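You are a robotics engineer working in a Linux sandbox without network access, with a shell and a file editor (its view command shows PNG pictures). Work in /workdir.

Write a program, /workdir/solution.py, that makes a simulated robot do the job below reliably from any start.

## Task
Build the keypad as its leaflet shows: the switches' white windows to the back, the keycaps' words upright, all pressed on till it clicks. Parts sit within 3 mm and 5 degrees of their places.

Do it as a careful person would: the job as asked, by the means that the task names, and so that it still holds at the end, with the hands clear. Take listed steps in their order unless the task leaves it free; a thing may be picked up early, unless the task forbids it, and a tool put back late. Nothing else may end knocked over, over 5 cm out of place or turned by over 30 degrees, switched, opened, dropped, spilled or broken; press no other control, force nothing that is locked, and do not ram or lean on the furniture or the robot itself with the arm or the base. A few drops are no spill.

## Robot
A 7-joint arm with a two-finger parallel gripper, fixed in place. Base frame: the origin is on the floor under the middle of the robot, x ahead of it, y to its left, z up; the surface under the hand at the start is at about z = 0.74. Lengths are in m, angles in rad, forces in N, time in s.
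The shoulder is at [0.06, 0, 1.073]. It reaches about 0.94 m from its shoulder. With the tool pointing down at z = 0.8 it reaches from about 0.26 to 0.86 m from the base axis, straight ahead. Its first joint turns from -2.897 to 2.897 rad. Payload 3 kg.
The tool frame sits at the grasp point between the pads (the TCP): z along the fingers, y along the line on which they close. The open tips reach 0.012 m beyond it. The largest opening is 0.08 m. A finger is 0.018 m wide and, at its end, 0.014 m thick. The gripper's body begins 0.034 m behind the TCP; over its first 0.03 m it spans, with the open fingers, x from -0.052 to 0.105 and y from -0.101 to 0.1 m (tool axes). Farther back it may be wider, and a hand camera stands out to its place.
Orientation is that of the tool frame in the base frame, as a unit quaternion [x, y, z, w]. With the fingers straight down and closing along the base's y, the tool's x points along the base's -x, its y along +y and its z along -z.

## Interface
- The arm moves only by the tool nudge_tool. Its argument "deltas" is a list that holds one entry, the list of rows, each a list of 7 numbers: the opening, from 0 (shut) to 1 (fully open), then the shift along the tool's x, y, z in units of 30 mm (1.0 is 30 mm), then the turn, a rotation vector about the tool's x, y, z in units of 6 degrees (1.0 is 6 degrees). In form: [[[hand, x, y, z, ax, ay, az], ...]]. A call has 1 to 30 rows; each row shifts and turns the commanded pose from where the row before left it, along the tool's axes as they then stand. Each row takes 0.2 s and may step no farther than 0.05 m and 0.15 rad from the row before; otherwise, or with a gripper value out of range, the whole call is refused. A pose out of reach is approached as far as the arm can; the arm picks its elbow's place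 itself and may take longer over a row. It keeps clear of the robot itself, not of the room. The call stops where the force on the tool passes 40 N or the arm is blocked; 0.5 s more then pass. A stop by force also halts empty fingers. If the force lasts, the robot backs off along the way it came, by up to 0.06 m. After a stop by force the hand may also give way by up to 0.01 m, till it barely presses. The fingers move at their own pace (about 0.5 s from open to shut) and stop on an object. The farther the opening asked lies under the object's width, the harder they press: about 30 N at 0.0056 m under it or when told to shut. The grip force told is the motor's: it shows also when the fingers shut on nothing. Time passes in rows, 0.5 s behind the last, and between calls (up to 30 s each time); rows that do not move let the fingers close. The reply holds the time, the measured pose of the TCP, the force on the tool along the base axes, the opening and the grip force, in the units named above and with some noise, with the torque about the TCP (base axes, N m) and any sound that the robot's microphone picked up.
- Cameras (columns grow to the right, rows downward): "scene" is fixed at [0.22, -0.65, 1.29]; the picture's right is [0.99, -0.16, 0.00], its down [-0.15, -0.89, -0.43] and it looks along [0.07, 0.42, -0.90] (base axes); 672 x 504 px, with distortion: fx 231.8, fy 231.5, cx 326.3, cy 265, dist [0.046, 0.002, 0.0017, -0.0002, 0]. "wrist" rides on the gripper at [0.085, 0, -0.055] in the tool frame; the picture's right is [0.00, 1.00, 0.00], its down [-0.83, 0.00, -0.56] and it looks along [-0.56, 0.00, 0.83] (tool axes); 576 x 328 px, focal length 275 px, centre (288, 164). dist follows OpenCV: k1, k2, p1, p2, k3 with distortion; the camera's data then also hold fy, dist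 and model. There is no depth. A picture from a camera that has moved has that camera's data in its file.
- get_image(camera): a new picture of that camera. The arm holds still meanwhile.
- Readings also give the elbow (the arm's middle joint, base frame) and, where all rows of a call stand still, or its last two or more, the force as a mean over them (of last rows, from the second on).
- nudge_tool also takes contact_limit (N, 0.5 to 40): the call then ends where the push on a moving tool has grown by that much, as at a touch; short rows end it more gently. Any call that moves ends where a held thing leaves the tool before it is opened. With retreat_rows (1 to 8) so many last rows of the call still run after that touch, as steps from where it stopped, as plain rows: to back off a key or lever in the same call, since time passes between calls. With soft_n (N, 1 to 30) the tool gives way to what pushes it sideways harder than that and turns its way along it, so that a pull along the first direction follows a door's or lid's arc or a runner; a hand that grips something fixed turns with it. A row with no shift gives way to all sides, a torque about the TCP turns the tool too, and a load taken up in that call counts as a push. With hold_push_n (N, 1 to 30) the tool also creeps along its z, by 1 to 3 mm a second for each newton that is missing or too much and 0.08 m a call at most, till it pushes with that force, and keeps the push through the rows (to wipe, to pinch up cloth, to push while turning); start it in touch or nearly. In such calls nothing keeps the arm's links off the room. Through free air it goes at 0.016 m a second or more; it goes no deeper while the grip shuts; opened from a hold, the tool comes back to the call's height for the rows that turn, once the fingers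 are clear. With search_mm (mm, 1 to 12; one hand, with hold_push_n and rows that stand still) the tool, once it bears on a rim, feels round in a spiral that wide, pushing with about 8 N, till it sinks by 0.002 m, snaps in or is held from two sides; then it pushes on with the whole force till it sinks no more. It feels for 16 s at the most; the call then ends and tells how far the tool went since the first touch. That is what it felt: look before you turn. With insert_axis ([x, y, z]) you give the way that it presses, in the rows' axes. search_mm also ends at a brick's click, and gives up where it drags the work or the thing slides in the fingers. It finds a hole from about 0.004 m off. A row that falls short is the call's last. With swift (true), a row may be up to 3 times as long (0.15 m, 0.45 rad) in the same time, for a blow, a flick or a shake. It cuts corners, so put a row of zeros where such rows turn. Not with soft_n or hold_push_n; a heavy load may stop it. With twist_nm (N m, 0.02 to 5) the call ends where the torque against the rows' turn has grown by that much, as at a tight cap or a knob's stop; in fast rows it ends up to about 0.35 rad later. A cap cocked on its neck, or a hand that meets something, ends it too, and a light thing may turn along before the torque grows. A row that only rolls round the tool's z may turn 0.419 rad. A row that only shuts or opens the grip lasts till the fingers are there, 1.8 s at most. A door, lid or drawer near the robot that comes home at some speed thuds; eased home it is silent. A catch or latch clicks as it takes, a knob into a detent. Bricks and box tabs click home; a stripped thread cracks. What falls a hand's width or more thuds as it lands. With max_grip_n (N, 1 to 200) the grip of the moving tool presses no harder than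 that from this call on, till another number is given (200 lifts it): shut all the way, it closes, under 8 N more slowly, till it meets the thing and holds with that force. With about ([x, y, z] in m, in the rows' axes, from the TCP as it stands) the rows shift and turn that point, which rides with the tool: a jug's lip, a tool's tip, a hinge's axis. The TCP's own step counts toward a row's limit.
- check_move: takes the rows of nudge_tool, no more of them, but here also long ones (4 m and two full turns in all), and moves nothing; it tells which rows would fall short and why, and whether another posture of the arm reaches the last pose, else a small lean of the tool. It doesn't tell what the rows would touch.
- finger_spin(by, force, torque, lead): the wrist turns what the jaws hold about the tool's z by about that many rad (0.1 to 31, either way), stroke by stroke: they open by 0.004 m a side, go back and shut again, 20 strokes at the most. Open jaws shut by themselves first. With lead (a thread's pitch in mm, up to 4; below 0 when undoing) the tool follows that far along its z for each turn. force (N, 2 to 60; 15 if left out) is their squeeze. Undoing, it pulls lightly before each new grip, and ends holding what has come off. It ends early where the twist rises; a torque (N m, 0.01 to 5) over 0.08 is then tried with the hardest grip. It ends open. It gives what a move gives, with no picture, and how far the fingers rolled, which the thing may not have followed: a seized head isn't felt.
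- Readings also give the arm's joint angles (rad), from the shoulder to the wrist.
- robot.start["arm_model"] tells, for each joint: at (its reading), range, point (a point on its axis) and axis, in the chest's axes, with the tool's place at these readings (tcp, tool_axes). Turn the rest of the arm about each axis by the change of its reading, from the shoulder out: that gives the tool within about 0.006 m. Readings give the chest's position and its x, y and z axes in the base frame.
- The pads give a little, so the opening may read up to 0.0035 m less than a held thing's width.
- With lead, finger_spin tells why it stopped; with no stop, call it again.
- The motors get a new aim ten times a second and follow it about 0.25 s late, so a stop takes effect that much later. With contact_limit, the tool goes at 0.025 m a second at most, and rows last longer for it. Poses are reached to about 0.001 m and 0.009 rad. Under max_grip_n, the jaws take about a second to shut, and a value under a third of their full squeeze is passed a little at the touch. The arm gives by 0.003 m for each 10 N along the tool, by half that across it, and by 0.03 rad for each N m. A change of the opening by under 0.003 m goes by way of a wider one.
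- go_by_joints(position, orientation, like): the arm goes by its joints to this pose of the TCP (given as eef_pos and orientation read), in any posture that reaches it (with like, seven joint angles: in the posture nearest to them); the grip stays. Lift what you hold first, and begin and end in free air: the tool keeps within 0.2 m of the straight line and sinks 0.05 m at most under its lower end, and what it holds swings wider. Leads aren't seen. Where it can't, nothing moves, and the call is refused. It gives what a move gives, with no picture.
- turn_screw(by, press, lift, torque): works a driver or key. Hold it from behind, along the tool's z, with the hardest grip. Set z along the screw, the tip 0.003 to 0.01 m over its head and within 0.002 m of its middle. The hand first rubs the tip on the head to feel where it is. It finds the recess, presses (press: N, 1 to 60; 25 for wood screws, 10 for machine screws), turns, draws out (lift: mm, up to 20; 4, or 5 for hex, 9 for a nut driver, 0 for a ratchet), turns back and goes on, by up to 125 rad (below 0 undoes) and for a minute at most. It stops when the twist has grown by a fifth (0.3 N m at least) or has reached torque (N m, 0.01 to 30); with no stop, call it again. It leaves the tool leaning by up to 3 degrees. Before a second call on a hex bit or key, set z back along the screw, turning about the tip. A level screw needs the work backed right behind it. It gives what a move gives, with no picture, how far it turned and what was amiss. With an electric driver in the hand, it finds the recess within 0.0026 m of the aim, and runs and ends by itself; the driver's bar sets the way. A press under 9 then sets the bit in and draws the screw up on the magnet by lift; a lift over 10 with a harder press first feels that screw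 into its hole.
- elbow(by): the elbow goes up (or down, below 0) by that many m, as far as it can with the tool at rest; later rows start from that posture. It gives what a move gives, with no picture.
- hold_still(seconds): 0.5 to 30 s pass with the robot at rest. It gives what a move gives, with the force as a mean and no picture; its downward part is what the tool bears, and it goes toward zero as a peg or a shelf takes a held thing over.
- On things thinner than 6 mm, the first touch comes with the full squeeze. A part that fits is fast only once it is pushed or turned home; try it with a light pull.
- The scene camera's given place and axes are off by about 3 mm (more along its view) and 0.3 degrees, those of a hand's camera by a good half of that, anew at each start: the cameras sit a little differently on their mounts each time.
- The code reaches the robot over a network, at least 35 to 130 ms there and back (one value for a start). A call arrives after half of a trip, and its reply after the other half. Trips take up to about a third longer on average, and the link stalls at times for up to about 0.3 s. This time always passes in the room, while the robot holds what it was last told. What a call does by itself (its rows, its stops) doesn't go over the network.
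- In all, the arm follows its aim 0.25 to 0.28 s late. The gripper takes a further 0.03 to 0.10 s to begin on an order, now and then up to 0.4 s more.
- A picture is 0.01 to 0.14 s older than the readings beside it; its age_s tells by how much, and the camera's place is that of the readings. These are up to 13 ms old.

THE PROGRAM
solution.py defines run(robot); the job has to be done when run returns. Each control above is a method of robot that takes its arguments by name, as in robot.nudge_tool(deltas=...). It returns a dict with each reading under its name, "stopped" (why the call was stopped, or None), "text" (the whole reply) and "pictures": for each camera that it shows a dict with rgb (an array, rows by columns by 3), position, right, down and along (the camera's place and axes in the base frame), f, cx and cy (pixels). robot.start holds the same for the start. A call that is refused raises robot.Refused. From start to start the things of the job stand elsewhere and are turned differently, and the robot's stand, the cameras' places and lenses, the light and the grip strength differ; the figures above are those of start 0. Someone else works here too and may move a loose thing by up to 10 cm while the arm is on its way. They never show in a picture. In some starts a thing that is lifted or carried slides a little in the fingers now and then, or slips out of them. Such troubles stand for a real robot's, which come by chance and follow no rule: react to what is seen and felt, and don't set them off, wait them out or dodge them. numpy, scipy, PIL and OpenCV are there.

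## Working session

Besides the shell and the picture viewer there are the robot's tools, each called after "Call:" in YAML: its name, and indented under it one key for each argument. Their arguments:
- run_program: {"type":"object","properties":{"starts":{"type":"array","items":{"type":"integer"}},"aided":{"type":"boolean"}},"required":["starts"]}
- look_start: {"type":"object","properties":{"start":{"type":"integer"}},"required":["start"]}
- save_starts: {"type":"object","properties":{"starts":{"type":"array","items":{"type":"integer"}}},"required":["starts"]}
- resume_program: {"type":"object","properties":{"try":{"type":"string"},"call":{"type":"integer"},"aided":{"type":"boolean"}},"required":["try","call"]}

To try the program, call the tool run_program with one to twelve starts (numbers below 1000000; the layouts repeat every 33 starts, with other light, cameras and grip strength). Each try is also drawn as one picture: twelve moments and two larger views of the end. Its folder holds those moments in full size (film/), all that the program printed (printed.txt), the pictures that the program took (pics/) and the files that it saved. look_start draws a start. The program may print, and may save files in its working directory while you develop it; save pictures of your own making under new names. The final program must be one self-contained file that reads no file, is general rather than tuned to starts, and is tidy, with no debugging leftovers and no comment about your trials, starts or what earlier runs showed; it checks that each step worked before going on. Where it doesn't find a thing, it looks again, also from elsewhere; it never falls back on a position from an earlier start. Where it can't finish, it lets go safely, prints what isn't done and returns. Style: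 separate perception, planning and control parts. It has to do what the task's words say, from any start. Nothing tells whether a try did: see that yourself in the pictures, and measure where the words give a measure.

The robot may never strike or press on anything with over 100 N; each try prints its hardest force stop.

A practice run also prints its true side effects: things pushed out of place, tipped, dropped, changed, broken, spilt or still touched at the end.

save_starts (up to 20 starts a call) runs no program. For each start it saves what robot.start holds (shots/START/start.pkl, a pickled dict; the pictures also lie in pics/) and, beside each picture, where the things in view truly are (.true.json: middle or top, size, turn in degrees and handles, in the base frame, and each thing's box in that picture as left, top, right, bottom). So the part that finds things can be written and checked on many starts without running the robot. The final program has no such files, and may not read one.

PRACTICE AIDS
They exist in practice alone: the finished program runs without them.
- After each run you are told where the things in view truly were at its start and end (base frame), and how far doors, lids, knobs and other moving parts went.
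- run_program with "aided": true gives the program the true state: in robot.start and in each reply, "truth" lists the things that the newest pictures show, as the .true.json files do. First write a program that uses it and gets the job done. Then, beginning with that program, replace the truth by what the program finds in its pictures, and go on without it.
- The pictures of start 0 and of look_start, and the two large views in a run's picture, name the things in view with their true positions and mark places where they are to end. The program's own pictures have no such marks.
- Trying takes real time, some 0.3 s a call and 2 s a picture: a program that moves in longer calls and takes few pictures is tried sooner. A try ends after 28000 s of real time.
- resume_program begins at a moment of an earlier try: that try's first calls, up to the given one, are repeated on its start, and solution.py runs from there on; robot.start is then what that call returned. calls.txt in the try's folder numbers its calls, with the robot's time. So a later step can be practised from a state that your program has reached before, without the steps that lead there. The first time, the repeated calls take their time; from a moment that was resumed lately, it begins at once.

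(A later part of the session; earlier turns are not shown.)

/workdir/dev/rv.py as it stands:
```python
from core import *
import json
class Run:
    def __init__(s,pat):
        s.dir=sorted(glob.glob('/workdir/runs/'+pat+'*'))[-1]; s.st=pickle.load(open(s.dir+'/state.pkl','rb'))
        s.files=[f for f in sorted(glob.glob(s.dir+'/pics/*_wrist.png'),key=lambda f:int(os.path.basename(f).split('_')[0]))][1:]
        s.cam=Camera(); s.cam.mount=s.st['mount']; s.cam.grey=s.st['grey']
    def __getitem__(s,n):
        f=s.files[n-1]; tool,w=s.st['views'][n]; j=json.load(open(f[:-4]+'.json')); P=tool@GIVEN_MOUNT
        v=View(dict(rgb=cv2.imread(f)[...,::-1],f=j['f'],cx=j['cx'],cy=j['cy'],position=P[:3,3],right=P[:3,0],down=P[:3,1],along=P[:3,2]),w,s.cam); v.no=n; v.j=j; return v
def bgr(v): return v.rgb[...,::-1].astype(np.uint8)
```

Call:
run_program:
  starts: [70,71,72,84,58,68,73,76,77,78,79,80]

```text
start 70: the program ran to its end; ended at 1586 s after 859 calls; force stops 0; side effects: none; picture: runs/036_start70/film.png
truly, at the start (base frame, m): keypad board middle [0.32, 0.394, 0.751], turned 111.0 degrees; switch plate middle [0.698, 0.466, 0.754], turned -45.0 degrees; key switch middle [0.465, 0.437, 0.755], turned 77.0 degrees; red keycap middle [0.788, 0.214, 0.751], turned 135.0 degrees; key switch middle [0.375, 0.56, 0.749], turned 52.0 degrees; green keycap middle [0.863, 0.315, 0.745], turned -166.0 degrees; key switch middle [0.513, 0.247, 0.749], turned -148.0 degrees; yellow keycap middle [0.815, 0.284, 0.745], turned 68.0 degrees; key switch middle [0.31, 0.584, 0.749], turned 61.0 degrees; blue keycap middle [0.591, 0.196, 0.75], turned 65.0 degrees; key switch middle [0.514, 0.437, 0.749], turned 127.0 degrees; white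 keycap middle [0.809, 0.351, 0.745], turned 133.0 degrees; key switch middle [0.463, 0.635, 0.748], turned -123.0 degrees; purple keycap middle [0.761, 0.314, 0.745], turned 113.0 degrees; key switch middle [0.422, 0.305, 0.749], turned -79.0 degrees; orange keycap middle [0.567, 0.046, 0.745], turned -111.0 degrees
truly, at the end (base frame, m): keypad board middle [0.54, 0.322, 0.769], turned -45.0 degrees; switch plate middle [0.54, 0.322, 0.764], turned -45.0 degrees; red keycap middle [0.491, 0.349, 0.779], turned -46.0 degrees; green keycap middle [0.506, 0.333, 0.779], turned -45.0 degrees; yellow keycap middle [0.522, 0.318, 0.779], turned -45.0 degrees; blue keycap middle [0.538, 0.302, 0.779], turned -45.0 degrees; white keycap middle [0.521, 0.364, 0.779], turned -45.0 degrees; purple keycap middle [0.537, 0.348, 0.779], turned -45.0 degrees; orange keycap middle [0.552, 0.332, 0.779], turned -45.0 degrees; knurled knob middle [0.561, 0.278, 0.779], turned -177.0 degrees; knurled knob middle [0.584, 0.3, 0.779], turned -71.0 degrees; keypad base middle [0.54, 0.322, 0.756], turned -45.0 degrees; plate rest middle [0.668, 0.434, 0.747], turned -45.0 degrees; switch rack middle [0.463, 0.506, 0.746], turned -45.0 degrees; keycap board middle [0.703, 0.206, 0.743], turned -40.0 degrees; keypad leaflet middle [0.798, 0.579, 0.873], turned -45.0 degrees
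Trouble: the board is no longer as it was seen.
The keypad is built.

start 71: the program ran to its end; ended at 2491 s after 1189 calls; force stops 0; side effects: none; picture: runs/036_start71/film.png
truly, at the start (base frame, m): keypad board middle [0.58, 0.617, 0.759], turned -42.0 degrees; switch plate middle [0.694, 0.489, 0.754], turned -43.0 degrees; key switch middle [0.505, 0.301, 0.749], turned -16.0 degrees; red keycap middle [0.836, 0.388, 0.745], turned -109.0 degrees; key switch middle [0.301, 0.514, 0.749], turned 72.0 degrees; green keycap middle [0.727, 0.209, 0.751], turned 3.0 degrees; key switch middle [0.452, 0.469, 0.755], turned -108.0 degrees; yellow keycap middle [0.565, 0.148, 0.745], turned 1.0 degrees; key switch middle [0.453, 0.277, 0.749], turned 176.0 degrees; blue keycap middle [0.595, 0.183, 0.745], turned 106.0 degrees; key switch middle [0.375, 0.576, 0.749], turned 173.0 degrees; white keycap middle [0.564, 0.255, 0.745], turned 97.0 degrees; key switch middle [0.417, 0.315, 0.749], turned -74.0 degrees; purple keycap middle [0.853, 0.336, 0.745], turned -110.0 degrees; key switch middle [0.593, 0.521, 0.748], turned -117.0 degrees; orange keycap middle [0.633, 0.241, 0.748], turned 143.0 degrees
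truly, at the end (base frame, m): keypad board middle [0.576, 0.357, 0.769], turned -45.0 degrees; switch plate middle [0.576, 0.357, 0.764], turned -45.0 degrees; red keycap middle [0.526, 0.384, 0.779], turned -46.0 degrees; green keycap middle [0.542, 0.368, 0.779], turned -45.0 degrees; yellow keycap middle [0.558, 0.353, 0.779], turned -46.0 degrees; blue keycap middle [0.573, 0.337, 0.779], turned -45.0 degrees; white keycap middle [0.557, 0.399, 0.779], turned -45.0 degrees; purple keycap middle [0.572, 0.383, 0.779], turned -46.0 degrees; orange keycap middle [0.588, 0.368, 0.779], turned -45.0 degrees; knurled knob middle [0.597, 0.313, 0.779], turned -150.0 degrees; knurled knob middle [0.764, 0.395, 0.748], turned -38.0 degrees; computer module middle [0.846, 0.074, 0.757], turned -45.0 degrees; copper heat sink middle [0.802, 0.117, 0.756], turned -45.0 degrees; computer module middle [0.909, 0.11, 0.753], turned -51.0 degrees; copper heat sink middle [0.853, 0.168, 0.756], turned -45.0 degrees; module board middle [0.901, 0.171, 0.748], turned -45.0 degrees
Trouble: the fingers met something beside the knob.
Trouble: the fingers cannot get at the knob.
Trouble: the fingers met something beside the knob.
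Trouble: the knob is no longer as it was seen.
Trouble: the knob is no longer as it was seen.
Trouble: the knob is no longer as it was seen.
Trouble: the fingers met something beside the knob.
Trouble: the fingers do not hold the knob as they should.
Trouble: the fingers met something beside the knob.
Trouble: the knob is no longer as it was seen.
Not done: back knob

start 72: the program ran to its end; ended at 1472 s after 795 calls; force stops 0; side effects: none; picture: runs/036_start72/film.png
truly, at the start (base frame, m): keypad board middle [0.815, -0.105, 0.765], turned -10.0 degrees; switch plate middle [0.86, -0.097, 0.754], turned -88.0 degrees; key switch middle [0.464, -0.089, 0.749], turned 109.0 degrees; red keycap middle [0.84, -0.213, 0.745], turned 179.0 degrees; key switch middle [0.506, 0.08, 0.749], turned -163.0 degrees; green keycap middle [0.846, -0.271, 0.745], turned -48.0 degrees; key switch middle [0.68, 0.009, 0.749], turned 179.0 degrees; yellow keycap middle [0.769, -0.226, 0.75], turned 138.0 degrees; key switch middle [0.559, 0.015, 0.749], turned 26.0 degrees; blue keycap middle [0.476, -0.237, 0.745], turned -94.0 degrees; key switch middle [0.582, -0.065, 0.749], turned -71.0 degrees; white keycap middle [0.513, -0.351, 0.745], turned 77.0 degrees; key switch middle [0.826, 0.181, 0.755], turned 80.0 degrees; purple keycap middle [0.683, -0.256, 0.751], turned -128.0 degrees; key switch middle [0.761, 0.107, 0.755], turned 31.0 degrees; orange keycap middle [0.516, -0.128, 0.745], turned -79.0 degrees
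truly, at the end (base frame, m): keypad board middle [0.66, -0.104, 0.769], turned -90.0 degrees; switch plate middle [0.66, -0.105, 0.764], turned -90.0 degrees; red keycap middle [0.644, -0.051, 0.779], turned -90.0 degrees; green keycap middle [0.644, -0.073, 0.779], turned -90.0 degrees; key switch middle [0.676, -0.062, 0.768], turned -90.0 degrees; yellow keycap middle [0.644, -0.095, 0.779], turned -91.0 degrees; blue keycap middle [0.644, -0.117, 0.779], turned -90.0 degrees; white keycap middle [0.676, -0.062, 0.779], turned -90.0 degrees; key switch middle [0.676, -0.106, 0.768], turned -90.0 degrees; purple keycap middle [0.676, -0.084, 0.779], turned -90.0 degrees; key switch middle [0.676, -0.084, 0.768], turned -90.0 degrees; orange keycap middle [0.676, -0.106, 0.779], turned -89.0 degrees; knurled knob middle [0.676, -0.15, 0.779], turned -60.0 degrees; knurled knob middle [0.644, -0.15, 0.779], turned 146.0 degrees; keypad base middle [0.66, -0.105, 0.756], turned -90.0 degrees; plate rest middle [0.815, -0.101, 0.747], turned -88.0 degrees
The keypad is built.

start 84: the program ran to its end; ended at 1581 s after 872 calls; force stops 0; side effects: none; picture: runs/036_start84/film.png
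truly, at the start (base frame, m): keypad board middle [0.652, 0.479, 0.765], turned -56.0 degrees; switch plate middle [0.716, 0.498, 0.754], turned -45.0 degrees; key switch middle [0.644, 0.604, 0.749], turned -127.0 degrees; red keycap middle [0.717, 0.23, 0.751], turned 69.0 degrees; key switch middle [0.449, 0.437, 0.755], turned 70.0 degrees; green keycap middle [0.737, 0.274, 0.751], turned -102.0 degrees; key switch middle [0.543, 0.23, 0.749], turned 114.0 degrees; yellow keycap middle [0.728, 0.361, 0.75], turned -40.0 degrees; key switch middle [0.511, 0.308, 0.749], turned 56.0 degrees; blue keycap middle [0.806, 0.422, 0.745], turned -3.0 degrees; key switch middle [0.423, 0.304, 0.749], turned -177.0 degrees; white keycap middle [0.679, 0.118, 0.745], turned 102.0 degrees; key switch middle [0.33, 0.504, 0.749], turned 40.0 degrees; purple keycap middle [0.594, 0.224, 0.745], turned 107.0 degrees; key switch middle [0.648, 0.269, 0.755], turned -1.0 degrees; orange keycap middle [0.761, 0.345, 0.751], turned -52.0 degrees
truly, at the end (base frame, m): keypad board middle [0.575, 0.357, 0.769], turned -45.0 degrees; switch plate middle [0.575, 0.357, 0.764], turned -45.0 degrees; red keycap middle [0.526, 0.383, 0.779], turned -45.0 degrees; green keycap middle [0.541, 0.368, 0.779], turned -44.0 degrees; yellow keycap middle [0.557, 0.352, 0.779], turned -44.0 degrees; blue keycap middle [0.573, 0.337, 0.779], turned -44.0 degrees; white keycap middle [0.556, 0.398, 0.779], turned -44.0 degrees; purple keycap middle [0.572, 0.383, 0.779], turned -45.0 degrees; orange keycap middle [0.587, 0.367, 0.779], turned -45.0 degrees; knurled knob middle [0.597, 0.313, 0.779], turned -148.0 degrees; knurled knob middle [0.619, 0.336, 0.779], turned -57.0 degrees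; keypad base middle [0.575, 0.357, 0.756], turned -45.0 degrees; plate rest middle [0.667, 0.461, 0.747], turned -45.0 degrees; keycap board middle [0.749, 0.267, 0.743], turned -44.0 degrees; switch rack middle [0.49, 0.536, 0.746], turned -46.0 degrees; keypad leaflet middle [0.841, 0.589, 0.873], turned -46.0 degrees
Trouble: the fingers met something beside the board.
Trouble: the fingers met something beside the board.
The keypad is built.

start 58: the program ran to its end; ended at 1649 s after 898 calls; force stops 0; side effects: none; picture: runs/036_start58/film.png
truly, at the start (base frame, m): keypad board middle [0.707, -0.074, 0.765], turned 49.0 degrees; switch plate middle [0.759, -0.054, 0.754], turned -90.0 degrees; key switch middle [0.669, 0.217, 0.749], turned 99.0 degrees; red keycap middle [0.352, -0.246, 0.745], turned 3.0 degrees; key switch middle [0.637, 0.051, 0.749], turned 7.0 degrees; green keycap middle [0.656, -0.209, 0.751], turned 153.0 degrees; key switch middle [0.575, 0.146, 0.754], turned -172.0 degrees; yellow keycap middle [0.777, 0.104, 0.745], turned -169.0 degrees; key switch middle [0.482, 0.066, 0.749], turned 97.0 degrees; blue keycap middle [0.454, -0.196, 0.745], turned -175.0 degrees; key switch middle [0.484, -0.087, 0.749], turned 45.0 degrees; white keycap middle [0.423, -0.001, 0.745], turned 91.0 degrees; key switch middle [0.471, 0.009, 0.749], turned -130.0 degrees; purple keycap middle [0.399, -0.091, 0.745], turned -154.0 degrees; key switch middle [0.653, 0.267, 0.749], turned 143.0 degrees; orange keycap middle [0.747, -0.265, 0.745], turned 80.0 degrees
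truly, at the end (base frame, m): keypad board middle [0.56, -0.055, 0.769], turned -90.0 degrees; switch plate middle [0.56, -0.055, 0.764], turned -90.0 degrees; red keycap middle [0.544, -0.001, 0.779], turned -90.0 degrees; green keycap middle [0.544, -0.023, 0.779], turned -91.0 degrees; yellow keycap middle [0.544, -0.045, 0.779], turned -90.0 degrees; blue keycap middle [0.544, -0.067, 0.779], turned -90.0 degrees; white keycap middle [0.576, -0.012, 0.779], turned -91.0 degrees; purple keycap middle [0.576, -0.034, 0.779], turned -90.0 degrees; orange keycap middle [0.576, -0.056, 0.779], turned -91.0 degrees; knurled knob middle [0.544, -0.101, 0.779], turned 61.0 degrees; knurled knob middle [0.576, -0.101, 0.779], turned -47.0 degrees; keypad base middle [0.56, -0.055, 0.756], turned -90.0 degrees; plate rest middle [0.715, -0.055, 0.747], turned -90.0 degrees; switch rack middle [0.636, 0.128, 0.746], turned -89.0 degrees; keycap board middle [0.598, -0.253, 0.743], turned -85.0 degrees; keypad leaflet middle [0.91, -0.063, 0.873], turned -89.0 degrees
Trouble: the arm was stopped on its way.
Trouble: the arm was stopped on its way.
Trouble: the arm was stopped on its way.
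The keypad is built.

start 68: the program ran to its end; ended at 1517 s after 814 calls; force stops 1, the hardest at 40 N; side effects: none; picture: runs/036_start68/film.png
truly, at the start (base frame, m): keypad board middle [0.362, -0.667, 0.765], turned 79.0 degrees; switch plate middle [0.428, -0.646, 0.754], turned -135.0 degrees; key switch middle [0.381, -0.287, 0.749], turned 44.0 degrees; red keycap middle [0.31, -0.813, 0.745], turned 129.0 degrees; key switch middle [0.525, -0.286, 0.749], turned 86.0 degrees; green keycap middle [0.194, -0.468, 0.745], turned 93.0 degrees; key switch middle [0.53, -0.497, 0.755], turned 66.0 degrees; yellow keycap middle [0.126, -0.558, 0.745], turned 44.0 degrees; key switch middle [0.257, -0.266, 0.749], turned 146.0 degrees; blue keycap middle [0.227, -0.759, 0.749], turned 44.0 degrees; key switch middle [0.336, -0.368, 0.749], turned -112.0 degrees; white keycap middle [0.148, -0.514, 0.745], turned -62.0 degrees; key switch middle [0.507, -0.569, 0.749], turned 49.0 degrees; purple keycap middle [0.271, -0.79, 0.745], turned -54.0 degrees; key switch middle [0.621, -0.402, 0.749], turned 58.0 degrees; orange keycap middle [0.245, -0.695, 0.751], turned -160.0 degrees
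truly, at the end (base frame, m): keypad board middle [0.285, -0.506, 0.769], turned -135.0 degrees; switch plate middle [0.285, -0.506, 0.764], turned -135.0 degrees; red keycap middle [0.312, -0.456, 0.779], turned -135.0 degrees; green keycap middle [0.296, -0.472, 0.779], turned -135.0 degrees; yellow keycap middle [0.281, -0.487, 0.779], turned -135.0 degrees; blue keycap middle [0.265, -0.503, 0.779], turned -135.0 degrees; white keycap middle [0.327, -0.487, 0.779], turned -135.0 degrees; purple keycap middle [0.311, -0.502, 0.779], turned -135.0 degrees; orange keycap middle [0.296, -0.518, 0.779], turned -135.0 degrees; knurled knob middle [0.264, -0.549, 0.779], turned -104.0 degrees; knurled knob middle [0.241, -0.527, 0.779], turned -43.0 degrees; keypad base middle [0.285, -0.506, 0.756], turned -135.0 degrees; plate rest middle [0.396, -0.615, 0.747], turned -135.0 degrees; switch rack middle [0.47, -0.428, 0.746], turned -135.0 degrees; keycap board middle [0.18, -0.682, 0.743], turned -135.0 degrees; keypad leaflet middle [0.565, -0.721, 0.873], turned -134.0 degrees
Trouble: the fingers do not hold the board as they should.
The keypad is built.

start 73: the program ran to its end; ended at 1735 s after 974 calls; force stops 0; side effects: none; picture: runs/036_start73/film.png
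truly, at the start (base frame, m): keypad board middle [0.57, 0.464, 0.763], turned -51.0 degrees; switch plate middle [0.681, 0.463, 0.754], turned -45.0 degrees; key switch middle [0.65, 0.286, 0.748], turned 42.0 degrees; red keycap middle [0.793, 0.348, 0.745], turned 141.0 degrees; key switch middle [0.522, 0.632, 0.749], turned 34.0 degrees; green keycap middle [0.7, 0.194, 0.751], turned -107.0 degrees; key switch middle [0.489, 0.576, 0.755], turned 145.0 degrees; yellow keycap middle [0.545, 0.212, 0.745], turned -129.0 degrees; key switch middle [0.41, 0.655, 0.749], turned -95.0 degrees; blue keycap middle [0.766, 0.199, 0.751], turned 100.0 degrees; key switch middle [0.458, 0.22, 0.749], turned 98.0 degrees; white keycap middle [0.81, 0.296, 0.745], turned 83.0 degrees; key switch middle [0.465, 0.296, 0.749], turned 113.0 degrees; purple keycap middle [0.834, 0.25, 0.745], turned -81.0 degrees; key switch middle [0.356, 0.313, 0.749], turned 124.0 degrees; orange keycap middle [0.365, 0.267, 0.745], turned -174.0 degrees
truly, at the end (base frame, m): keypad board middle [0.54, 0.321, 0.769], turned -45.0 degrees; switch plate middle [0.54, 0.321, 0.764], turned -45.0 degrees; red keycap middle [0.491, 0.348, 0.779], turned -45.0 degrees; green keycap middle [0.506, 0.333, 0.779], turned -44.0 degrees; yellow keycap middle [0.522, 0.317, 0.779], turned -45.0 degrees; blue keycap middle [0.537, 0.302, 0.779], turned -45.0 degrees; white keycap middle [0.521, 0.363, 0.779], turned -45.0 degrees; purple keycap middle [0.537, 0.348, 0.779], turned -45.0 degrees; orange keycap middle [0.552, 0.332, 0.779], turned -45.0 degrees; knurled knob middle [0.561, 0.277, 0.779], turned 56.0 degrees; knurled knob middle [0.584, 0.3, 0.779], turned -62.0 degrees; keypad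 base middle [0.54, 0.321, 0.756], turned -45.0 degrees; plate rest middle [0.651, 0.431, 0.747], turned -45.0 degrees; switch rack middle [0.463, 0.506, 0.746], turned -45.0 degrees; keycap board middle [0.705, 0.211, 0.743], turned -50.0 degrees; keypad leaflet middle [0.798, 0.579, 0.873], turned -45.0 degrees
Trouble: the red keycap is no longer as it was seen.
Trouble: the fingers do not hold the blue keycap as they should.
Trouble: the blue keycap is no longer as it was seen.
Trouble: the fingers do not hold the blue keycap as they should.
The keypad is built.

start 76: the program ran to its end; ended at 1957 s after 988 calls; force stops 0; side effects: none; picture: runs/036_start76/film.png
truly, at the start (base frame, m): keypad board middle [0.631, 0.382, 0.764], turned 116.0 degrees; switch plate middle [0.716, 0.428, 0.754], turned -45.0 degrees; key switch middle [0.687, 0.26, 0.749], turned 37.0 degrees; red keycap middle [0.776, 0.271, 0.751], turned -48.0 degrees; key switch middle [0.292, 0.389, 0.749], turned 169.0 degrees; green keycap middle [0.53, 0.141, 0.745], turned -122.0 degrees; key switch middle [0.378, 0.505, 0.749], turned 13.0 degrees; yellow keycap middle [0.525, 0.201, 0.745], turned 167.0 degrees; key switch middle [0.319, 0.443, 0.749], turned -120.0 degrees; blue keycap middle [0.598, 0.127, 0.745], turned -26.0 degrees; key switch middle [0.303, 0.336, 0.749], turned -64.0 degrees; white keycap middle [0.48, 0.262, 0.745], turned 2.0 degrees; key switch middle [0.44, 0.428, 0.754], turned -97.0 degrees; purple keycap middle [0.827, 0.281, 0.745], turned 86.0 degrees; key switch middle [0.657, 0.217, 0.749], turned -49.0 degrees; orange keycap middle [0.649, 0.547, 0.745], turned 121.0 degrees
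truly, at the end (base frame, m): keypad board middle [0.574, 0.286, 0.769], turned -45.0 degrees; switch plate middle [0.575, 0.286, 0.764], turned -45.0 degrees; red keycap middle [0.525, 0.313, 0.779], turned -45.0 degrees; green keycap middle [0.541, 0.298, 0.779], turned -45.0 degrees; yellow keycap middle [0.556, 0.282, 0.779], turned -45.0 degrees; blue keycap middle [0.572, 0.267, 0.779], turned -45.0 degrees; white keycap middle [0.556, 0.328, 0.779], turned -45.0 degrees; purple keycap middle [0.571, 0.312, 0.779], turned -45.0 degrees; orange keycap middle [0.587, 0.297, 0.779], turned -45.0 degrees; knurled knob middle [0.618, 0.265, 0.779], turned -44.0 degrees; knurled knob middle [0.596, 0.243, 0.779], turned 140.0 degrees; keypad base middle [0.575, 0.286, 0.756], turned -45.0 degrees; plate rest middle [0.686, 0.396, 0.747], turned -45.0 degrees; switch rack middle [0.495, 0.481, 0.746], turned -39.0 degrees; keycap board middle [0.753, 0.18, 0.743], turned -45.0 degrees; keypad leaflet middle [0.833, 0.544, 0.873], turned -45.0 degrees
Trouble: the fingers met something beside the switch.
Trouble: the fingers met something beside the switch.
Trouble: the orange keycap is no longer as it was seen.
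Trouble: the orange keycap is no longer as it was seen.
Trouble: the orange keycap is no longer as it was seen.
Trouble: the orange keycap is no longer as it was seen.
Trouble: the orange keycap is no longer as it was seen.
Trouble: the orange keycap is no longer as it was seen.
Trouble: the blue keycap is no longer as it was seen.
The keypad is built.

start 77: the program ran to its end; ended at 1480 s after 794 calls; force stops 0; side effects: none; picture: runs/036_start77/film.png
truly, at the start (base frame, m): keypad board middle [0.68, 0.048, 0.751], turned -159.0 degrees; switch plate middle [0.759, -0.254, 0.754], turned -90.0 degrees; key switch middle [0.788, -0.111, 0.749], turned -9.0 degrees; red keycap middle [0.562, -0.46, 0.751], turned -74.0 degrees; key switch middle [0.466, -0.244, 0.749], turned 131.0 degrees; green keycap middle [0.397, -0.349, 0.745], turned 15.0 degrees; key switch middle [0.385, -0.215, 0.749], turned 93.0 degrees; yellow keycap middle [0.35, -0.312, 0.745], turned 169.0 degrees; key switch middle [0.655, -0.142, 0.749], turned -2.0 degrees; blue keycap middle [0.751, -0.5, 0.745], turned -63.0 degrees; key switch middle [0.784, -0.047, 0.749], turned -164.0 degrees; white keycap middle [0.657, -0.48, 0.751], turned -69.0 degrees; key switch middle [0.599, -0.148, 0.749], turned -172.0 degrees; purple keycap middle [0.713, -0.478, 0.745], turned 9.0 degrees; key switch middle [0.474, -0.184, 0.749], turned 38.0 degrees; orange keycap middle [0.683, -0.521, 0.751], turned 104.0 degrees
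truly, at the end (base frame, m): keypad board middle [0.56, -0.254, 0.769], turned -90.0 degrees; switch plate middle [0.559, -0.255, 0.764], turned -90.0 degrees; key switch middle [0.543, -0.201, 0.768], turned -90.0 degrees; red keycap middle [0.543, -0.201, 0.779], turned -90.0 degrees; key switch middle [0.543, -0.267, 0.768], turned -90.0 degrees; green keycap middle [0.397, -0.349, 0.745], turned 15.0 degrees; key switch middle [0.543, -0.245, 0.768], turned -90.0 degrees; yellow keycap middle [0.35, -0.312, 0.745], turned 169.0 degrees; key switch middle [0.543, -0.223, 0.768], turned -91.0 degrees; blue keycap middle [0.751, -0.5, 0.745], turned -63.0 degrees; white keycap middle [0.575, -0.212, 0.779], turned -90.0 degrees; key switch middle [0.575, -0.234, 0.768], turned -90.0 degrees; purple keycap middle [0.713, -0.478, 0.745], turned 9.0 degrees; key switch middle [0.575, -0.256, 0.768], turned -90.0 degrees; orange keycap middle [0.683, -0.521, 0.751], turned 104.0 degrees; knurled knob middle [0.491, -0.318, 0.748], turned -48.0 degrees
Trouble: the switch is no longer as it was seen.
Trouble: the green keycap is no longer as it was seen.
Trouble: the green keycap is no longer as it was seen.
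Trouble: the green keycap is no longer as it was seen.
Trouble: the green keycap is no longer as it was seen.
Trouble: the green keycap is no longer as it was seen.
Trouble: the green keycap is no longer as it was seen.
Trouble: the green keycap is no longer as it was seen.
Trouble: the green keycap is no longer as it was seen.
Trouble: the green keycap is no longer as it was seen.
Trouble: the green keycap is no longer as it was seen.
Not done: green keycap, purple keycap, yellow keycap, orange keycap, blue keycap, front knob, back knob

start 78: the program ran to its end; ended at 880 s after 484 calls; force stops 0; side effects: none; picture: runs/036_start78/film.png
truly, at the start (base frame, m): keypad board middle [0.774, -0.085, 0.766], turned 91.0 degrees; switch plate middle [0.763, -0.139, 0.754], turned -94.0 degrees; key switch middle [0.433, 0.031, 0.749], turned 53.0 degrees; red keycap middle [0.45, -0.182, 0.745], turned -134.0 degrees; key switch middle [0.447, -0.035, 0.749], turned -30.0 degrees; green keycap middle [0.76, -0.302, 0.745], turned 88.0 degrees; key switch middle [0.715, -0.388, 0.749], turned 62.0 degrees; yellow keycap middle [0.769, -0.36, 0.745], turned 118.0 degrees; key switch middle [0.691, 0.161, 0.749], turned -146.0 degrees; blue keycap middle [0.493, -0.188, 0.745], turned 130.0 degrees; key switch middle [0.558, -0.321, 0.755], turned 78.0 degrees; white keycap middle [0.443, -0.374, 0.745], turned -134.0 degrees; key switch middle [0.604, -0.037, 0.748], turned 90.0 degrees; purple keycap middle [0.686, -0.351, 0.749], turned -95.0 degrees; key switch middle [0.773, 0.085, 0.749], turned -60.0 degrees; orange keycap middle [0.582, -0.268, 0.745], turned -136.0 degrees
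truly, at the end (base frame, m): keypad board middle [0.564, -0.157, 0.776], turned -87.0 degrees; switch plate middle [0.574, -0.104, 0.769], turned 85.0 degrees; key switch middle [0.433, 0.031, 0.749], turned 53.0 degrees; red keycap middle [0.45, -0.182, 0.745], turned -134.0 degrees; key switch middle [0.447, -0.035, 0.749], turned -30.0 degrees; green keycap middle [0.76, -0.302, 0.745], turned 88.0 degrees; key switch middle [0.715, -0.388, 0.749], turned 62.0 degrees; yellow keycap middle [0.769, -0.36, 0.745], turned 118.0 degrees; key switch middle [0.691, 0.161, 0.749], turned -146.0 degrees; blue keycap middle [0.493, -0.188, 0.745], turned 130.0 degrees; key switch middle [0.558, -0.321, 0.755], turned 78.0 degrees; white keycap middle [0.443, -0.374, 0.745], turned -134.0 degrees; key switch middle [0.604, -0.037, 0.748], turned 90.0 degrees; purple keycap middle [0.686, -0.351, 0.749], turned -95.0 degrees; key switch middle [0.773, 0.085, 0.749], turned -60.0 degrees; orange keycap middle [0.582, -0.268, 0.745], turned -136.0 degrees
Trouble: the board does not show in its seat.
Trouble: the board does not show in its seat.
Trouble: the board does not show in its seat.
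Trouble: the board does not show in its seat.
Trouble: the fingers do not hold the board as they should.
Trouble: the fingers met something beside the board.
Trouble: the board does not show in its seat.
Trouble: the board does not show in its seat.
Trouble: the board does not show in its seat.
Trouble: the board does not show in its seat.
Not done: board, plate, switch for the red key, switch for the white key, switch for the green key, switch for the purple key, switch for the yellow key, switch for the orange key, switch for the blue key, red keycap, white keycap, green keycap, purple keycap, yellow keycap, orange keycap, blue keycap, front knob, back knob

start 79: the program ran to its end; ended at 1484 s after 736 calls; force stops 0; side effects: none; picture: runs/036_start79/film.png
truly, at the start (base frame, m): keypad board middle [0.753, -0.159, 0.768], turned 116.0 degrees; switch plate middle [0.759, -0.204, 0.754], turned -90.0 degrees; key switch middle [0.681, -0.359, 0.755], turned 96.0 degrees; red keycap middle [0.747, -0.391, 0.745], turned 117.0 degrees; key switch middle [0.502, -0.096, 0.749], turned 105.0 degrees; green keycap middle [0.618, -0.399, 0.751], turned -33.0 degrees; key switch middle [0.442, -0.113, 0.749], turned 160.0 degrees; yellow keycap middle [0.45, -0.26, 0.745], turned -162.0 degrees; key switch middle [0.671, -0.083, 0.748], turned 33.0 degrees; blue keycap middle [0.528, -0.444, 0.75], turned -154.0 degrees; key switch middle [0.715, -0.031, 0.755], turned -93.0 degrees; white keycap middle [0.478, -0.159, 0.745], turned 89.0 degrees; key switch middle [0.647, 0.101, 0.749], turned 57.0 degrees; purple keycap middle [0.352, -0.367, 0.745], turned -172.0 degrees; key switch middle [0.6, 0.152, 0.749], turned 14.0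 degrees; orange keycap middle [0.401, -0.227, 0.745], turned 110.0 degrees
truly, at the end (base frame, m): keypad board middle [0.56, -0.205, 0.769], turned -90.0 degrees; switch plate middle [0.591, -0.173, 0.754], turned 50.0 degrees; key switch middle [0.681, -0.359, 0.755], turned 96.0 degrees; red keycap middle [0.747, -0.391, 0.745], turned 117.0 degrees; key switch middle [0.503, -0.093, 0.749], turned 105.0 degrees; green keycap middle [0.618, -0.399, 0.751], turned -33.0 degrees; key switch middle [0.434, -0.107, 0.749], turned 164.0 degrees; yellow keycap middle [0.45, -0.26, 0.745], turned -162.0 degrees; key switch middle [0.671, -0.083, 0.748], turned 33.0 degrees; blue keycap middle [0.528, -0.444, 0.75], turned -154.0 degrees; key switch middle [0.715, -0.031, 0.755], turned -93.0 degrees; white keycap middle [0.478, -0.16, 0.745], turned 89.0 degrees; key switch middle [0.647, 0.101, 0.749], turned 57.0 degrees; purple keycap middle [0.352, -0.367, 0.745], turned -172.0 degrees; orange keycap middle [0.396, -0.223, 0.745], turned 104.0 degrees; knurled knob middle [0.482, -0.362, 0.748], turned -89.0 degrees
Trouble: there is no free place for the board.
Trouble: the fingers met something beside the board.
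Trouble: the board does not show in its seat.
Trouble: the keypad is no longer where it was.
Trouble: the board does not show in its seat.
Trouble: no plate is to be seen.
Trouble: no plate is to be seen.
Trouble: there is no free way for the arm.
Trouble: no plate is to be seen.
Trouble: no plate is to be seen.
Trouble: the arm fell short.
Trouble: there is no free way for the arm.
Trouble: there is no free way for the arm.
Trouble: there is no free way for the arm.
Trouble: there is no free way for the arm.
Not done: plate, switch for the red key, switch for the white key, switch for the green key, switch for the purple key, switch for the yellow key, switch for the orange key, switch for the blue key, red keycap, white keycap, green keycap, purple keycap, yellow keycap, orange keycap, blue keycap, front knob, back knob

start 80: the program ran to its end; ended at 1464 s after 788 calls; force stops 0; side effects: none; picture: runs/036_start80/film.png
truly, at the start (base frame, m): keypad board middle [0.582, 0.504, 0.765], turned 83.0 degrees; switch plate middle [0.61, 0.534, 0.754], turned -45.0 degrees; key switch middle [0.511, 0.581, 0.749], turned 20.0 degrees; red keycap middle [0.839, 0.391, 0.745], turned 77.0 degrees; key switch middle [0.234, 0.552, 0.749], turned 111.0 degrees; green keycap middle [0.368, 0.312, 0.745], turned -26.0 degrees; key switch middle [0.68, 0.419, 0.749], turned 13.0 degrees; yellow keycap middle [0.741, 0.373, 0.745], turned 177.0 degrees; key switch middle [0.38, 0.495, 0.755], turned 84.0 degrees; blue keycap middle [0.392, 0.267, 0.745], turned -3.0 degrees; key switch middle [0.443, 0.664, 0.755], turned 108.0 degrees; white keycap middle [0.641, 0.274, 0.751], turned 89.0 degrees; key switch middle [0.509, 0.685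, 0.749], turned -91.0 degrees; purple keycap middle [0.35, 0.378, 0.745], turned -13.0 degrees; key switch middle [0.303, 0.445, 0.749], turned -69.0 degrees; orange keycap middle [0.476, 0.197, 0.745], turned 31.0 degrees
truly, at the end (base frame, m): keypad board middle [0.47, 0.393, 0.769], turned -45.0 degrees; switch plate middle [0.47, 0.393, 0.764], turned -45.0 degrees; red keycap middle [0.421, 0.419, 0.779], turned -45.0 degrees; green keycap middle [0.436, 0.404, 0.779], turned -45.0 degrees; yellow keycap middle [0.452, 0.388, 0.779], turned -45.0 degrees; blue keycap middle [0.467, 0.373, 0.779], turned -46.0 degrees; white keycap middle [0.451, 0.434, 0.779], turned -45.0 degrees; purple keycap middle [0.467, 0.419, 0.779], turned -45.0 degrees; orange keycap middle [0.482, 0.403, 0.779], turned -45.0 degrees; knurled knob middle [0.514, 0.372, 0.779], turned 72.0 degrees; knurled knob middle [0.492, 0.349, 0.779], turned -147.0 degrees; keypad base middle [0.47, 0.393, 0.756], turned -45.0 degrees; plate rest middle [0.58, 0.502, 0.747], turned -45.0 degrees; switch rack middle [0.392, 0.576, 0.746], turned -45.0 degrees; keycap board middle [0.647, 0.286, 0.743], turned -45.0 degrees; keypad leaflet middle [0.727, 0.65, 0.873], turned -45.0 degrees
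Trouble: the switch is no longer as it was seen.
The keypad is built.
```

```bash
cd /workdir; grep -n "STEP green keycap" -A22 runs/036_start77/log.txt | cut -c1-210 | head -40; echo; grep -E "seen orange|fit pick|grasp|MISHAP" runs/036_start76/log.txt | grep -B3 "orange keycap is no" | cut -c1-200 | head -16
```

```text
234:[ 560 1004s p126] STEP green keycap real 835
235-[ 564 1014s p128]   seen green keycap [127, 128] [ 396.5 -349.1  745.6] yaw 14.5 tilt 0.0 edge 0.55 ov 0.80 word 0.87 0.15 belief 1.42
236-[ 564 1014s p128]   grasp MOUNTS hold 0 r 0.489 twist 60 lean 0 pitch 0 askew 0 open 7.0 tip [ 8.3 -4. ]
237-[ 566 1024s p129]   fit pick [129] score 0.23 moved [ 0.39  0.12 -0.13 -0.26  0.77 -0.37]
238-[ 566 1024s p129] MISHAP the green keycap is no longer as it was seen [0.4047, -0.3472, 0.782] w 0.025 q [-0.937, 0.422, 0.122, 2.403, -0.155, 0.326, -0.93]
239-[ 584 1051s p137]   fit follow_keypad [136, 137] score 0.51 moved [ 0.18 -0.53  0.   -0.    0.   -0.01]
240-[ 584 1051s p137] survey [130, 131, 132, 133, 134, 135] keypad [ 558.8 -254.5  752. ] yaw -90.0 tilt 0.0 leaflet [  2. 272.   0.] yaw 0.0 tilt 0.0
241:[ 584 1051s p137] STEP green keycap real 874
242-[ 584 1051s p137]   fit fit_at_seat [136, 137] score 0.25 moved [ 0.05 -1.53  3.33 -4.42 -0.2  -4.67]
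243-[ 584 1051s p137]   INSEAT False
244-[ 588 1063s p139]   seen green keycap [138, 139] [ 396.6 -349.1  745.3] yaw 14.3 tilt 0.0 edge 0.56 ov 0.81 word 0.87 0.15 belief 1.39
245-[ 588 1063s p139]   grasp MOUNTS hold 0 r 0.489 twist 60 lean 0 pitch 0 askew 0 open 7.0 tip [ 8.3 -4. ]
246-[ 590 1072s p140]   fit pick [140] score 0.29 moved [ 0.18  0.02 -0.47 -0.58 -3.    0.57]
247-[ 590 1072s p140] MISHAP the green keycap is no longer as it was seen [0.4037, -0.3479, 0.7812] w 0.025 q [-1.084, 0.436, 0.243, 2.402, -0.321, 0.328, -0.806]
248-[ 609 1100s p148]   fit follow_keypad [147, 148] score 0.53 moved [-0.21  0.38  0.   -0.    0.    0.  ]
249-[ 609 1100s p148] survey [141, 142, 143, 144, 145, 146] keypad [ 559.2 -254.3  752. ] yaw -90.0 tilt 0.0 leaflet [  2. 272.   0.] yaw 0.0 tilt 0.0
250:[ 609 1100s p148] STEP green keycap real 911
251-[ 609 1100s p148]   fit fit_at_seat [147, 148] score 0.30 moved [ 0.37 -1.8   2.45 -4.27  0.19 -2.72]
252-[ 609 1100s p148]   INSEAT False
253-[ 613 1112s p150]   seen green keycap [149, 150] [ 396.6 -349.1  745.2] yaw 14.4 tilt 0.0 edge 0.51 ov 0.81 word 0.87 0.15 belief 1.31
254-[ 613 1112s p150]   grasp MOUNTS hold 0 r 0.489 twist 60 lean 0 pitch 0 askew 0 open 7.0 tip [ 8.3 -4. ]
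255-[ 615 1122s p151]   fit pick [151] score 0.25 moved [ 0.09 -0.25 -0.42 -0.13 -2.05  0.32]
256-[ 615 1122s p151] MISHAP the green keycap is no longer as it was seen [0.4046, -0.3479, 0.7808] w 0.0246 q [-0.675, 0.424, -0.096, 2.405, 0.131, 0.314, -1.133]
257-[ 634 1150s p159]   fit follow_keypad [158, 159] score 0.51 moved [-0.03  0.01  0.    0.    0.   -0.02]
258-[ 634 1150s p159] survey [152, 153, 154, 155, 156, 157] keypad [ 559.2 -254.2  752. ] yaw -90.0 tilt 0.0 leaflet [  2. 272.   0.] yaw 0.0 tilt 0.0
259:[ 634 1150s p159] STEP green keycap real 953
260-[ 634 1150s p159]   fit fit_at_seat [158, 159] score 0.24 moved [-0.24 -0.83  1.57 -2.63 -0.95 -0.89]
261-[ 634 1150s p159]   INSEAT False
262-[ 638 1161s p161]   seen green keycap [160, 161] [ 396.6 -349.   745.2] yaw 14.5 tilt 0.0 edge 0.50 ov 0.82 word 0.88 0.15 belief 1.25
263-[ 638 1161s p161]   grasp MOUNTS hold 0 r 0.489 twist 60 lean 0 pitch 0 askew 0 open 7.0 tip [ 8.3 -4. ]
264-[ 640 1171s p162]   fit pick [162] score 0.29 moved [ 0.4  -0.1  -0.24 -0.11  1.22 -0.25]
265-[ 640 1171s p162] MISHAP the green keycap is no longer as it was seen [0.4054, -0.3471, 0.7827] w 0.0246 q [-0.717, 0.417, -0.059, 2.405, 0.079, 0.325, -1.101]
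266-[ 658 1198s p170]   fit follow_keypad [169, 170] score 0.54 moved [ 0.12  0.2   0.   -0.    0.    0.04]
267-[ 658 1198s p170] survey [163, 164, 165, 166, 167, 168] keypad [ 559.4 -254.4  752. ] yaw -90.0 tilt 0.0 leaflet [  2. 272.   0.] yaw 0.0 tilt 0.0
268:[ 658 1198s p170] STEP green keycap real 997
269-[ 658 1198s p170]   fit fit_at_seat [169, 170] score 0.26 moved [-0.17 -0.57  1.84 -1.26 -1.02 -1.3 ]
270-[ 658 1198s p170]   INSEAT False
271-[ 662 1210s p172]   seen green keycap [171, 172] [ 396.5 -349.   745.5] yaw 14.4 tilt 0.0 edge 0.50 ov 0.80 word 0.86 0.14 belief 1.26
272-[ 662 1210s p172]   grasp MOUNTS hold 0 r 0.489 twist 60 lean 0 pitch 0 askew 0 open 7.0 tip [ 8.3 -4. ]
273-[ 664 1220s p173]   fit pick [173] score 0.28 moved [ 0.4  -0.12 -0.29  0.02  0.89 -0.  ]

[ 651 1230s p150]   seen orange keycap [149, 150] [573.1  10.9 745.6] yaw -76.2 tilt 0.0 edge 0.50 ov 0.81 word 0.81 0.44 belief 1.23
[ 651 1230s p150]   grasp MOUNTS hold 0 r 0.515 twist -76 lean 0 pitch 0 askew 0 open 7.0 tip [ 8.3 -4. ]
[ 653 1241s p151]   fit pick [151] score 0.66 moved [ 1.2   0.68 -0.64 -0.07 -2.35  0.58]
[ 653 1241s p151] MISHAP the orange keycap is no longer as it was seen [0.5749, 0.0019, 0.7799] w 0.0244 q [0.284, 0.485, -0.239, 2.313, 0.298, 0.37, 1.126]
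--
[ 679 1301s p163]   seen orange keycap [162, 163] [573.2  11.3 745.2] yaw -75.7 tilt 0.0 edge 0.50 ov 0.83 word 0.84 0.45 belief 1.23
[ 679 1301s p163]   grasp MOUNTS hold 0 r 0.515 twist -76 lean 0 pitch 0 askew 0 open 7.0 tip [ 8.3 -4. ]
[ 681 1312s p164]   fit pick [164] score 0.61 moved [ 1.71  0.57 -0.53 -0.03 -2.08  0.4 ]
[ 681 1312s p164] MISHAP the orange keycap is no longer as it was seen [0.5734, 0.0052, 0.7803] w 0.025 q [0.333, 0.485, -0.278, 2.314, 0.353, 0.377, 1.079]
--
[ 706 1365s p175]   seen orange keycap [174, 175] [573.2  11.2 745.5] yaw -76.1 tilt 0.0 edge 0.49 ov 0.84 word 0.89 0.51 belief 1.21
[ 706 1365s p175]   grasp MOUNTS hold 0 r 0.515 twist -76 lean 0 pitch 0 askew 0 open 7.0 tip [ 8.3 -4. ]
[ 708 1375s p176]   fit pick [176] score 0.61 moved [ 1.4   0.33 -0.68  0.52 -2.26  0.57]
[ 708 1375s p176] MISHAP the orange keycap is no longer as it was seen [0.5742, 0.0022, 0.7828] w 0.0245 q [0.37, 0.487, -0.316, 2.309, 0.401, 0.394, 1.047]
--
[ 732 1427s p187]   seen orange keycap [186, 187] [573.3  11.3 745.8] yaw -75.6 tilt 0.0 edge 0.54 ov 0.82 word 0.85 0.45 belief 1.45
```

```bash
cd /workdir; head -48 runs/036_start78/log.txt | cut -c1-260 | sed 's/ q \[.*//'
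```

```text
[   2    3s p1]   find_base 0.61 [ 558.1 -156.7  752. ] yaw -90.0 tilt 0.0
[   4    7s p2]   find_base 0.66 [ 559.6 -153.5  752. ] yaw -89.8 tilt 0.0
[  15   28s p7]   refind 0.69 [ 559.7 -155.7  752. ] yaw -90.3 tilt 0.0 [ 2.15  0.11 -0.    0.   -0.   -0.49]
[  32   60s p15]   fit follow_keypad [14, 15] score 0.65 moved [-0.09  0.18 -0.   -0.    0.    0.01]
[  32   60s p15] survey [8, 9, 10, 11, 12, 13] keypad [ 559.9 -155.6  752. ] yaw -90.3 tilt 0.0 leaflet [  0. 272.   0.] yaw 0.0 tilt 0.0
[  32   60s p15] STEP board real 44
[  37   69s p17]   seen board [16, 17] [774.2 -85.4 759. ] yaw 90.7 tilt 1.0 edge 0.61 ov 0.77  belief 1.81
[  37   69s p17]   grasp rest 0 hold 5 r 0.699 twist 34 lean 1 pitch 0 askew 0 open 7.0 tip [ 0.  11.5]
[  39   78s p18]   fit pick [18] score 0.50 moved [ 0.07  0.48 -0.25  0.67 -0.12 -0.1 ]
[  39   78s p18]   fit pick [16, 17, 18] score 0.55 moved [-0.03  0.07 -0.31  0.31 -0.17 -0.02]
[  46   88s p18]   picked w 4.9 off [0.02 0.   0.1 ]
[  48   97s p18]    stopped stopped in row 8: the force on the tool changed by as much as was asked; the commanded pose now lies on the ro [0.397, 0.1601, 0.7709] [0.3, 0.4, -0.3]
[  49   99s p18]    stopped stopped in row 4: the force on the tool changed by as much as was asked; the commanded pose now lies on the ro [0.3973, 0.1598, 0.7701] [-0.5, 1.2, -0.2]
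[  49   99s p18]   let go [397.3 159.8 770.1] yaw 29.9 tilt 179.7 F [-0.5  1.2 -0.2]
[  57  116s p20]   seen board [19, 20] [380.3 205.3 747.3] yaw -90.8 tilt 1.3 edge 0.52 ov 0.80  belief 1.33
[  57  116s p20]   grasp MOUNTS hold 0 r 0.374 twist 58 lean 1 pitch 0 askew 0 open 7.0 tip [12.  -3.2]
[  59  126s p21]   fit pick [21] score 0.62 moved [-0.32 -0.25 -0.26 -0.09  0.2   0.07]
[  59  126s p21]   fit pick [19, 20, 21] score 0.53 moved [-0.04 -0.17  0.04 -0.11  0.09 -0.03]
[  61  131s p21]    stopped stopped in row 12: the force on the tool changed by as much as was asked; the commanded pose now lies on the r [0.38, 0.1933, 0.7571] [-0.4, 0.2, 0.4]
[  62  132s p21]    stopped stopped in row 2: the force on the tool changed by as much as was asked; the commanded pose now lies on the ro [0.3804, 0.193, 0.757] [0.1, 0.4, -0.5]
[  67  138s p21]   picked w 56.8 off [-0.73  0.    0.61]
[  70  145s p22]   fit follow_keypad [22] score 0.62 moved [ 0.79 -0.89 -0.   -0.   -0.   -0.16]
[  70  145s p22]   fit regard_held [22] score 0.62 moved [-0.53  0.13 -0.16 -0.08  0.3   0.12]
[  81  160s p22]   creep 0.5,-0.2,13.1(0,-0,1.0) 0.2,-0.1,12.8(0,-0,1.6) 0.2,-0.1,12.7(0,-0,1.2) 0.2,-0.1,12.3(0,0,1.7) 0.4,-0.2,11.6(0,-1,4.2)
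[  82  164s p22]    SEARCH [0.5602, -0.167, 0.7774] [0.5, 0.7, 0.8] the tool went since the first touch: [0.0005, 0.0004, -0.0059] | stopped in row 3: it sank and bears again, or is held from two sides; the commanded pose is now the measured one
[  85  168s p22]   creep -0.3,0.6,5.8(-0,-0,2.4) -0.3,0.7,5.8(-0,-2,4.9) -0.2,0.8,5.8(-1,-2,7.5)
[  85  168s p22]   let go [ 560.5 -167.1  777.3] yaw -90.4 tilt 179.6 F [-2.01  0.68  7.55]
[  91  178s p24]   fit follow_keypad [23, 24] score 0.35 moved [-0.15  0.11  0.    0.   -0.    0.13]
[  93  180s p25]   fit follow_keypad [23, 24, 25] score 0.36 moved [-0.18  0.15  0.    0.   -0.    0.07]
[  93  180s p25] MISHAP the board does not show in its seat [0.5912, -0.1552, 0.8309] w 0.0801
[ 113  214s p33]   fit follow_keypad [32, 33] score 0.46 moved [-0.15  0.07 -0.    0.   -0.    0.09]
[ 113  214s p33] survey [26, 27, 28, 29, 30, 31] keypad [ 560.  -155.5  752. ] yaw -90.2 tilt 0.0 leaflet [  0. 272.   0.] yaw 0.0 tilt 0.0
[ 113  214s p33] STEP board real 184
[ 113  214s p33]   fit fit_at_seat [32, 33] score 0.65 moved [ 0.25 -0.89  6.51  1.24  4.92  0.4 ]
[ 113  214s p33]   seen board [32, 33] [ 559.1 -155.7  768.1] yaw -89.8 tilt 5.1 edge 0.65 ov 0.88  belief 1.98
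[ 113  214s p33]   INSEAT True
[ 118  221s p35]   fit follow_keypad [34, 35] score 0.34 moved [-0.05 -0.15  0.   -0.    0.   -0.03]
[ 120  224s p36]   fit follow_keypad [34, 35, 36] score 0.33 moved [-0.08 -0.15  0.   -0.    0.   -0.07]
[ 120  224s p36] MISHAP the board does not show in its seat [0.5895, -0.1564, 0.8307] w 0.0801
[ 139  256s p44]   fit follow_keypad [43, 44] score 0.46 moved [ 0.01  0.01  0.    0.   -0.   -0.04]
[ 139  256s p44] survey [37, 38, 39, 40, 41, 42] keypad [ 560.  -155.5  752. ] yaw -90.2 tilt 0.0 leaflet [  0. 272.   0.] yaw 0.0 tilt 0.0
[ 139  256s p44] STEP board real 216
[ 141  263s p45]   seen board [43, 44, 45] [ 566.3 -161.7  749.1] yaw -92.8 tilt 1.8 edge 0.31 ov 0.61  belief 0.28
[ 144  275s p46]   seen board [43, 44, 45, 46] [ 559.6 -156.7  761.2] yaw -90.5 tilt 1.1 edge 0.21 ov 0.67  belief -0.18
[ 144  275s p46]   nothing at [ 568.05 -143.5   758.  ]
[ 144  275s p46]   STRAY lead [-12.   8.   6.] not found
[ 161  310s p53]   fit follow_keypad [52, 53] score 0.46 moved [-0.15  0.01  0.    0.   -0.   -0.  ]
[ 161  310s p53] survey [47, 48, 49, 50, 51] keypad [ 560.  -155.3  752. ] yaw -90.2 tilt 0.0 leaflet [  0. 272.   0.] yaw 0.0 tilt 0.0
```

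```bash
cd /workdir/dev; cat v.py; python v.py 2 036_start78:22,23,24,25 036_start77:129 036_start76:151
```

```text
import sys; sys.path.insert(0,'/workdir/dev')
from rv import *
ims=[]
for a in sys.argv[2:]:
    pat,ns=a.split(':'); R=Run(pat)
    for n in ns.split(','):
        im=np.ascontiguousarray(((R[int(n)].rgb[::-1,::-1,::-1]/255)**.8*255).astype(np.uint8)); cv2.putText(im,pat[-2:]+':'+n,(3,14),0,.5,(0,0,255)); ims.append(im)
tile(ims,int(sys.argv[1]))
```

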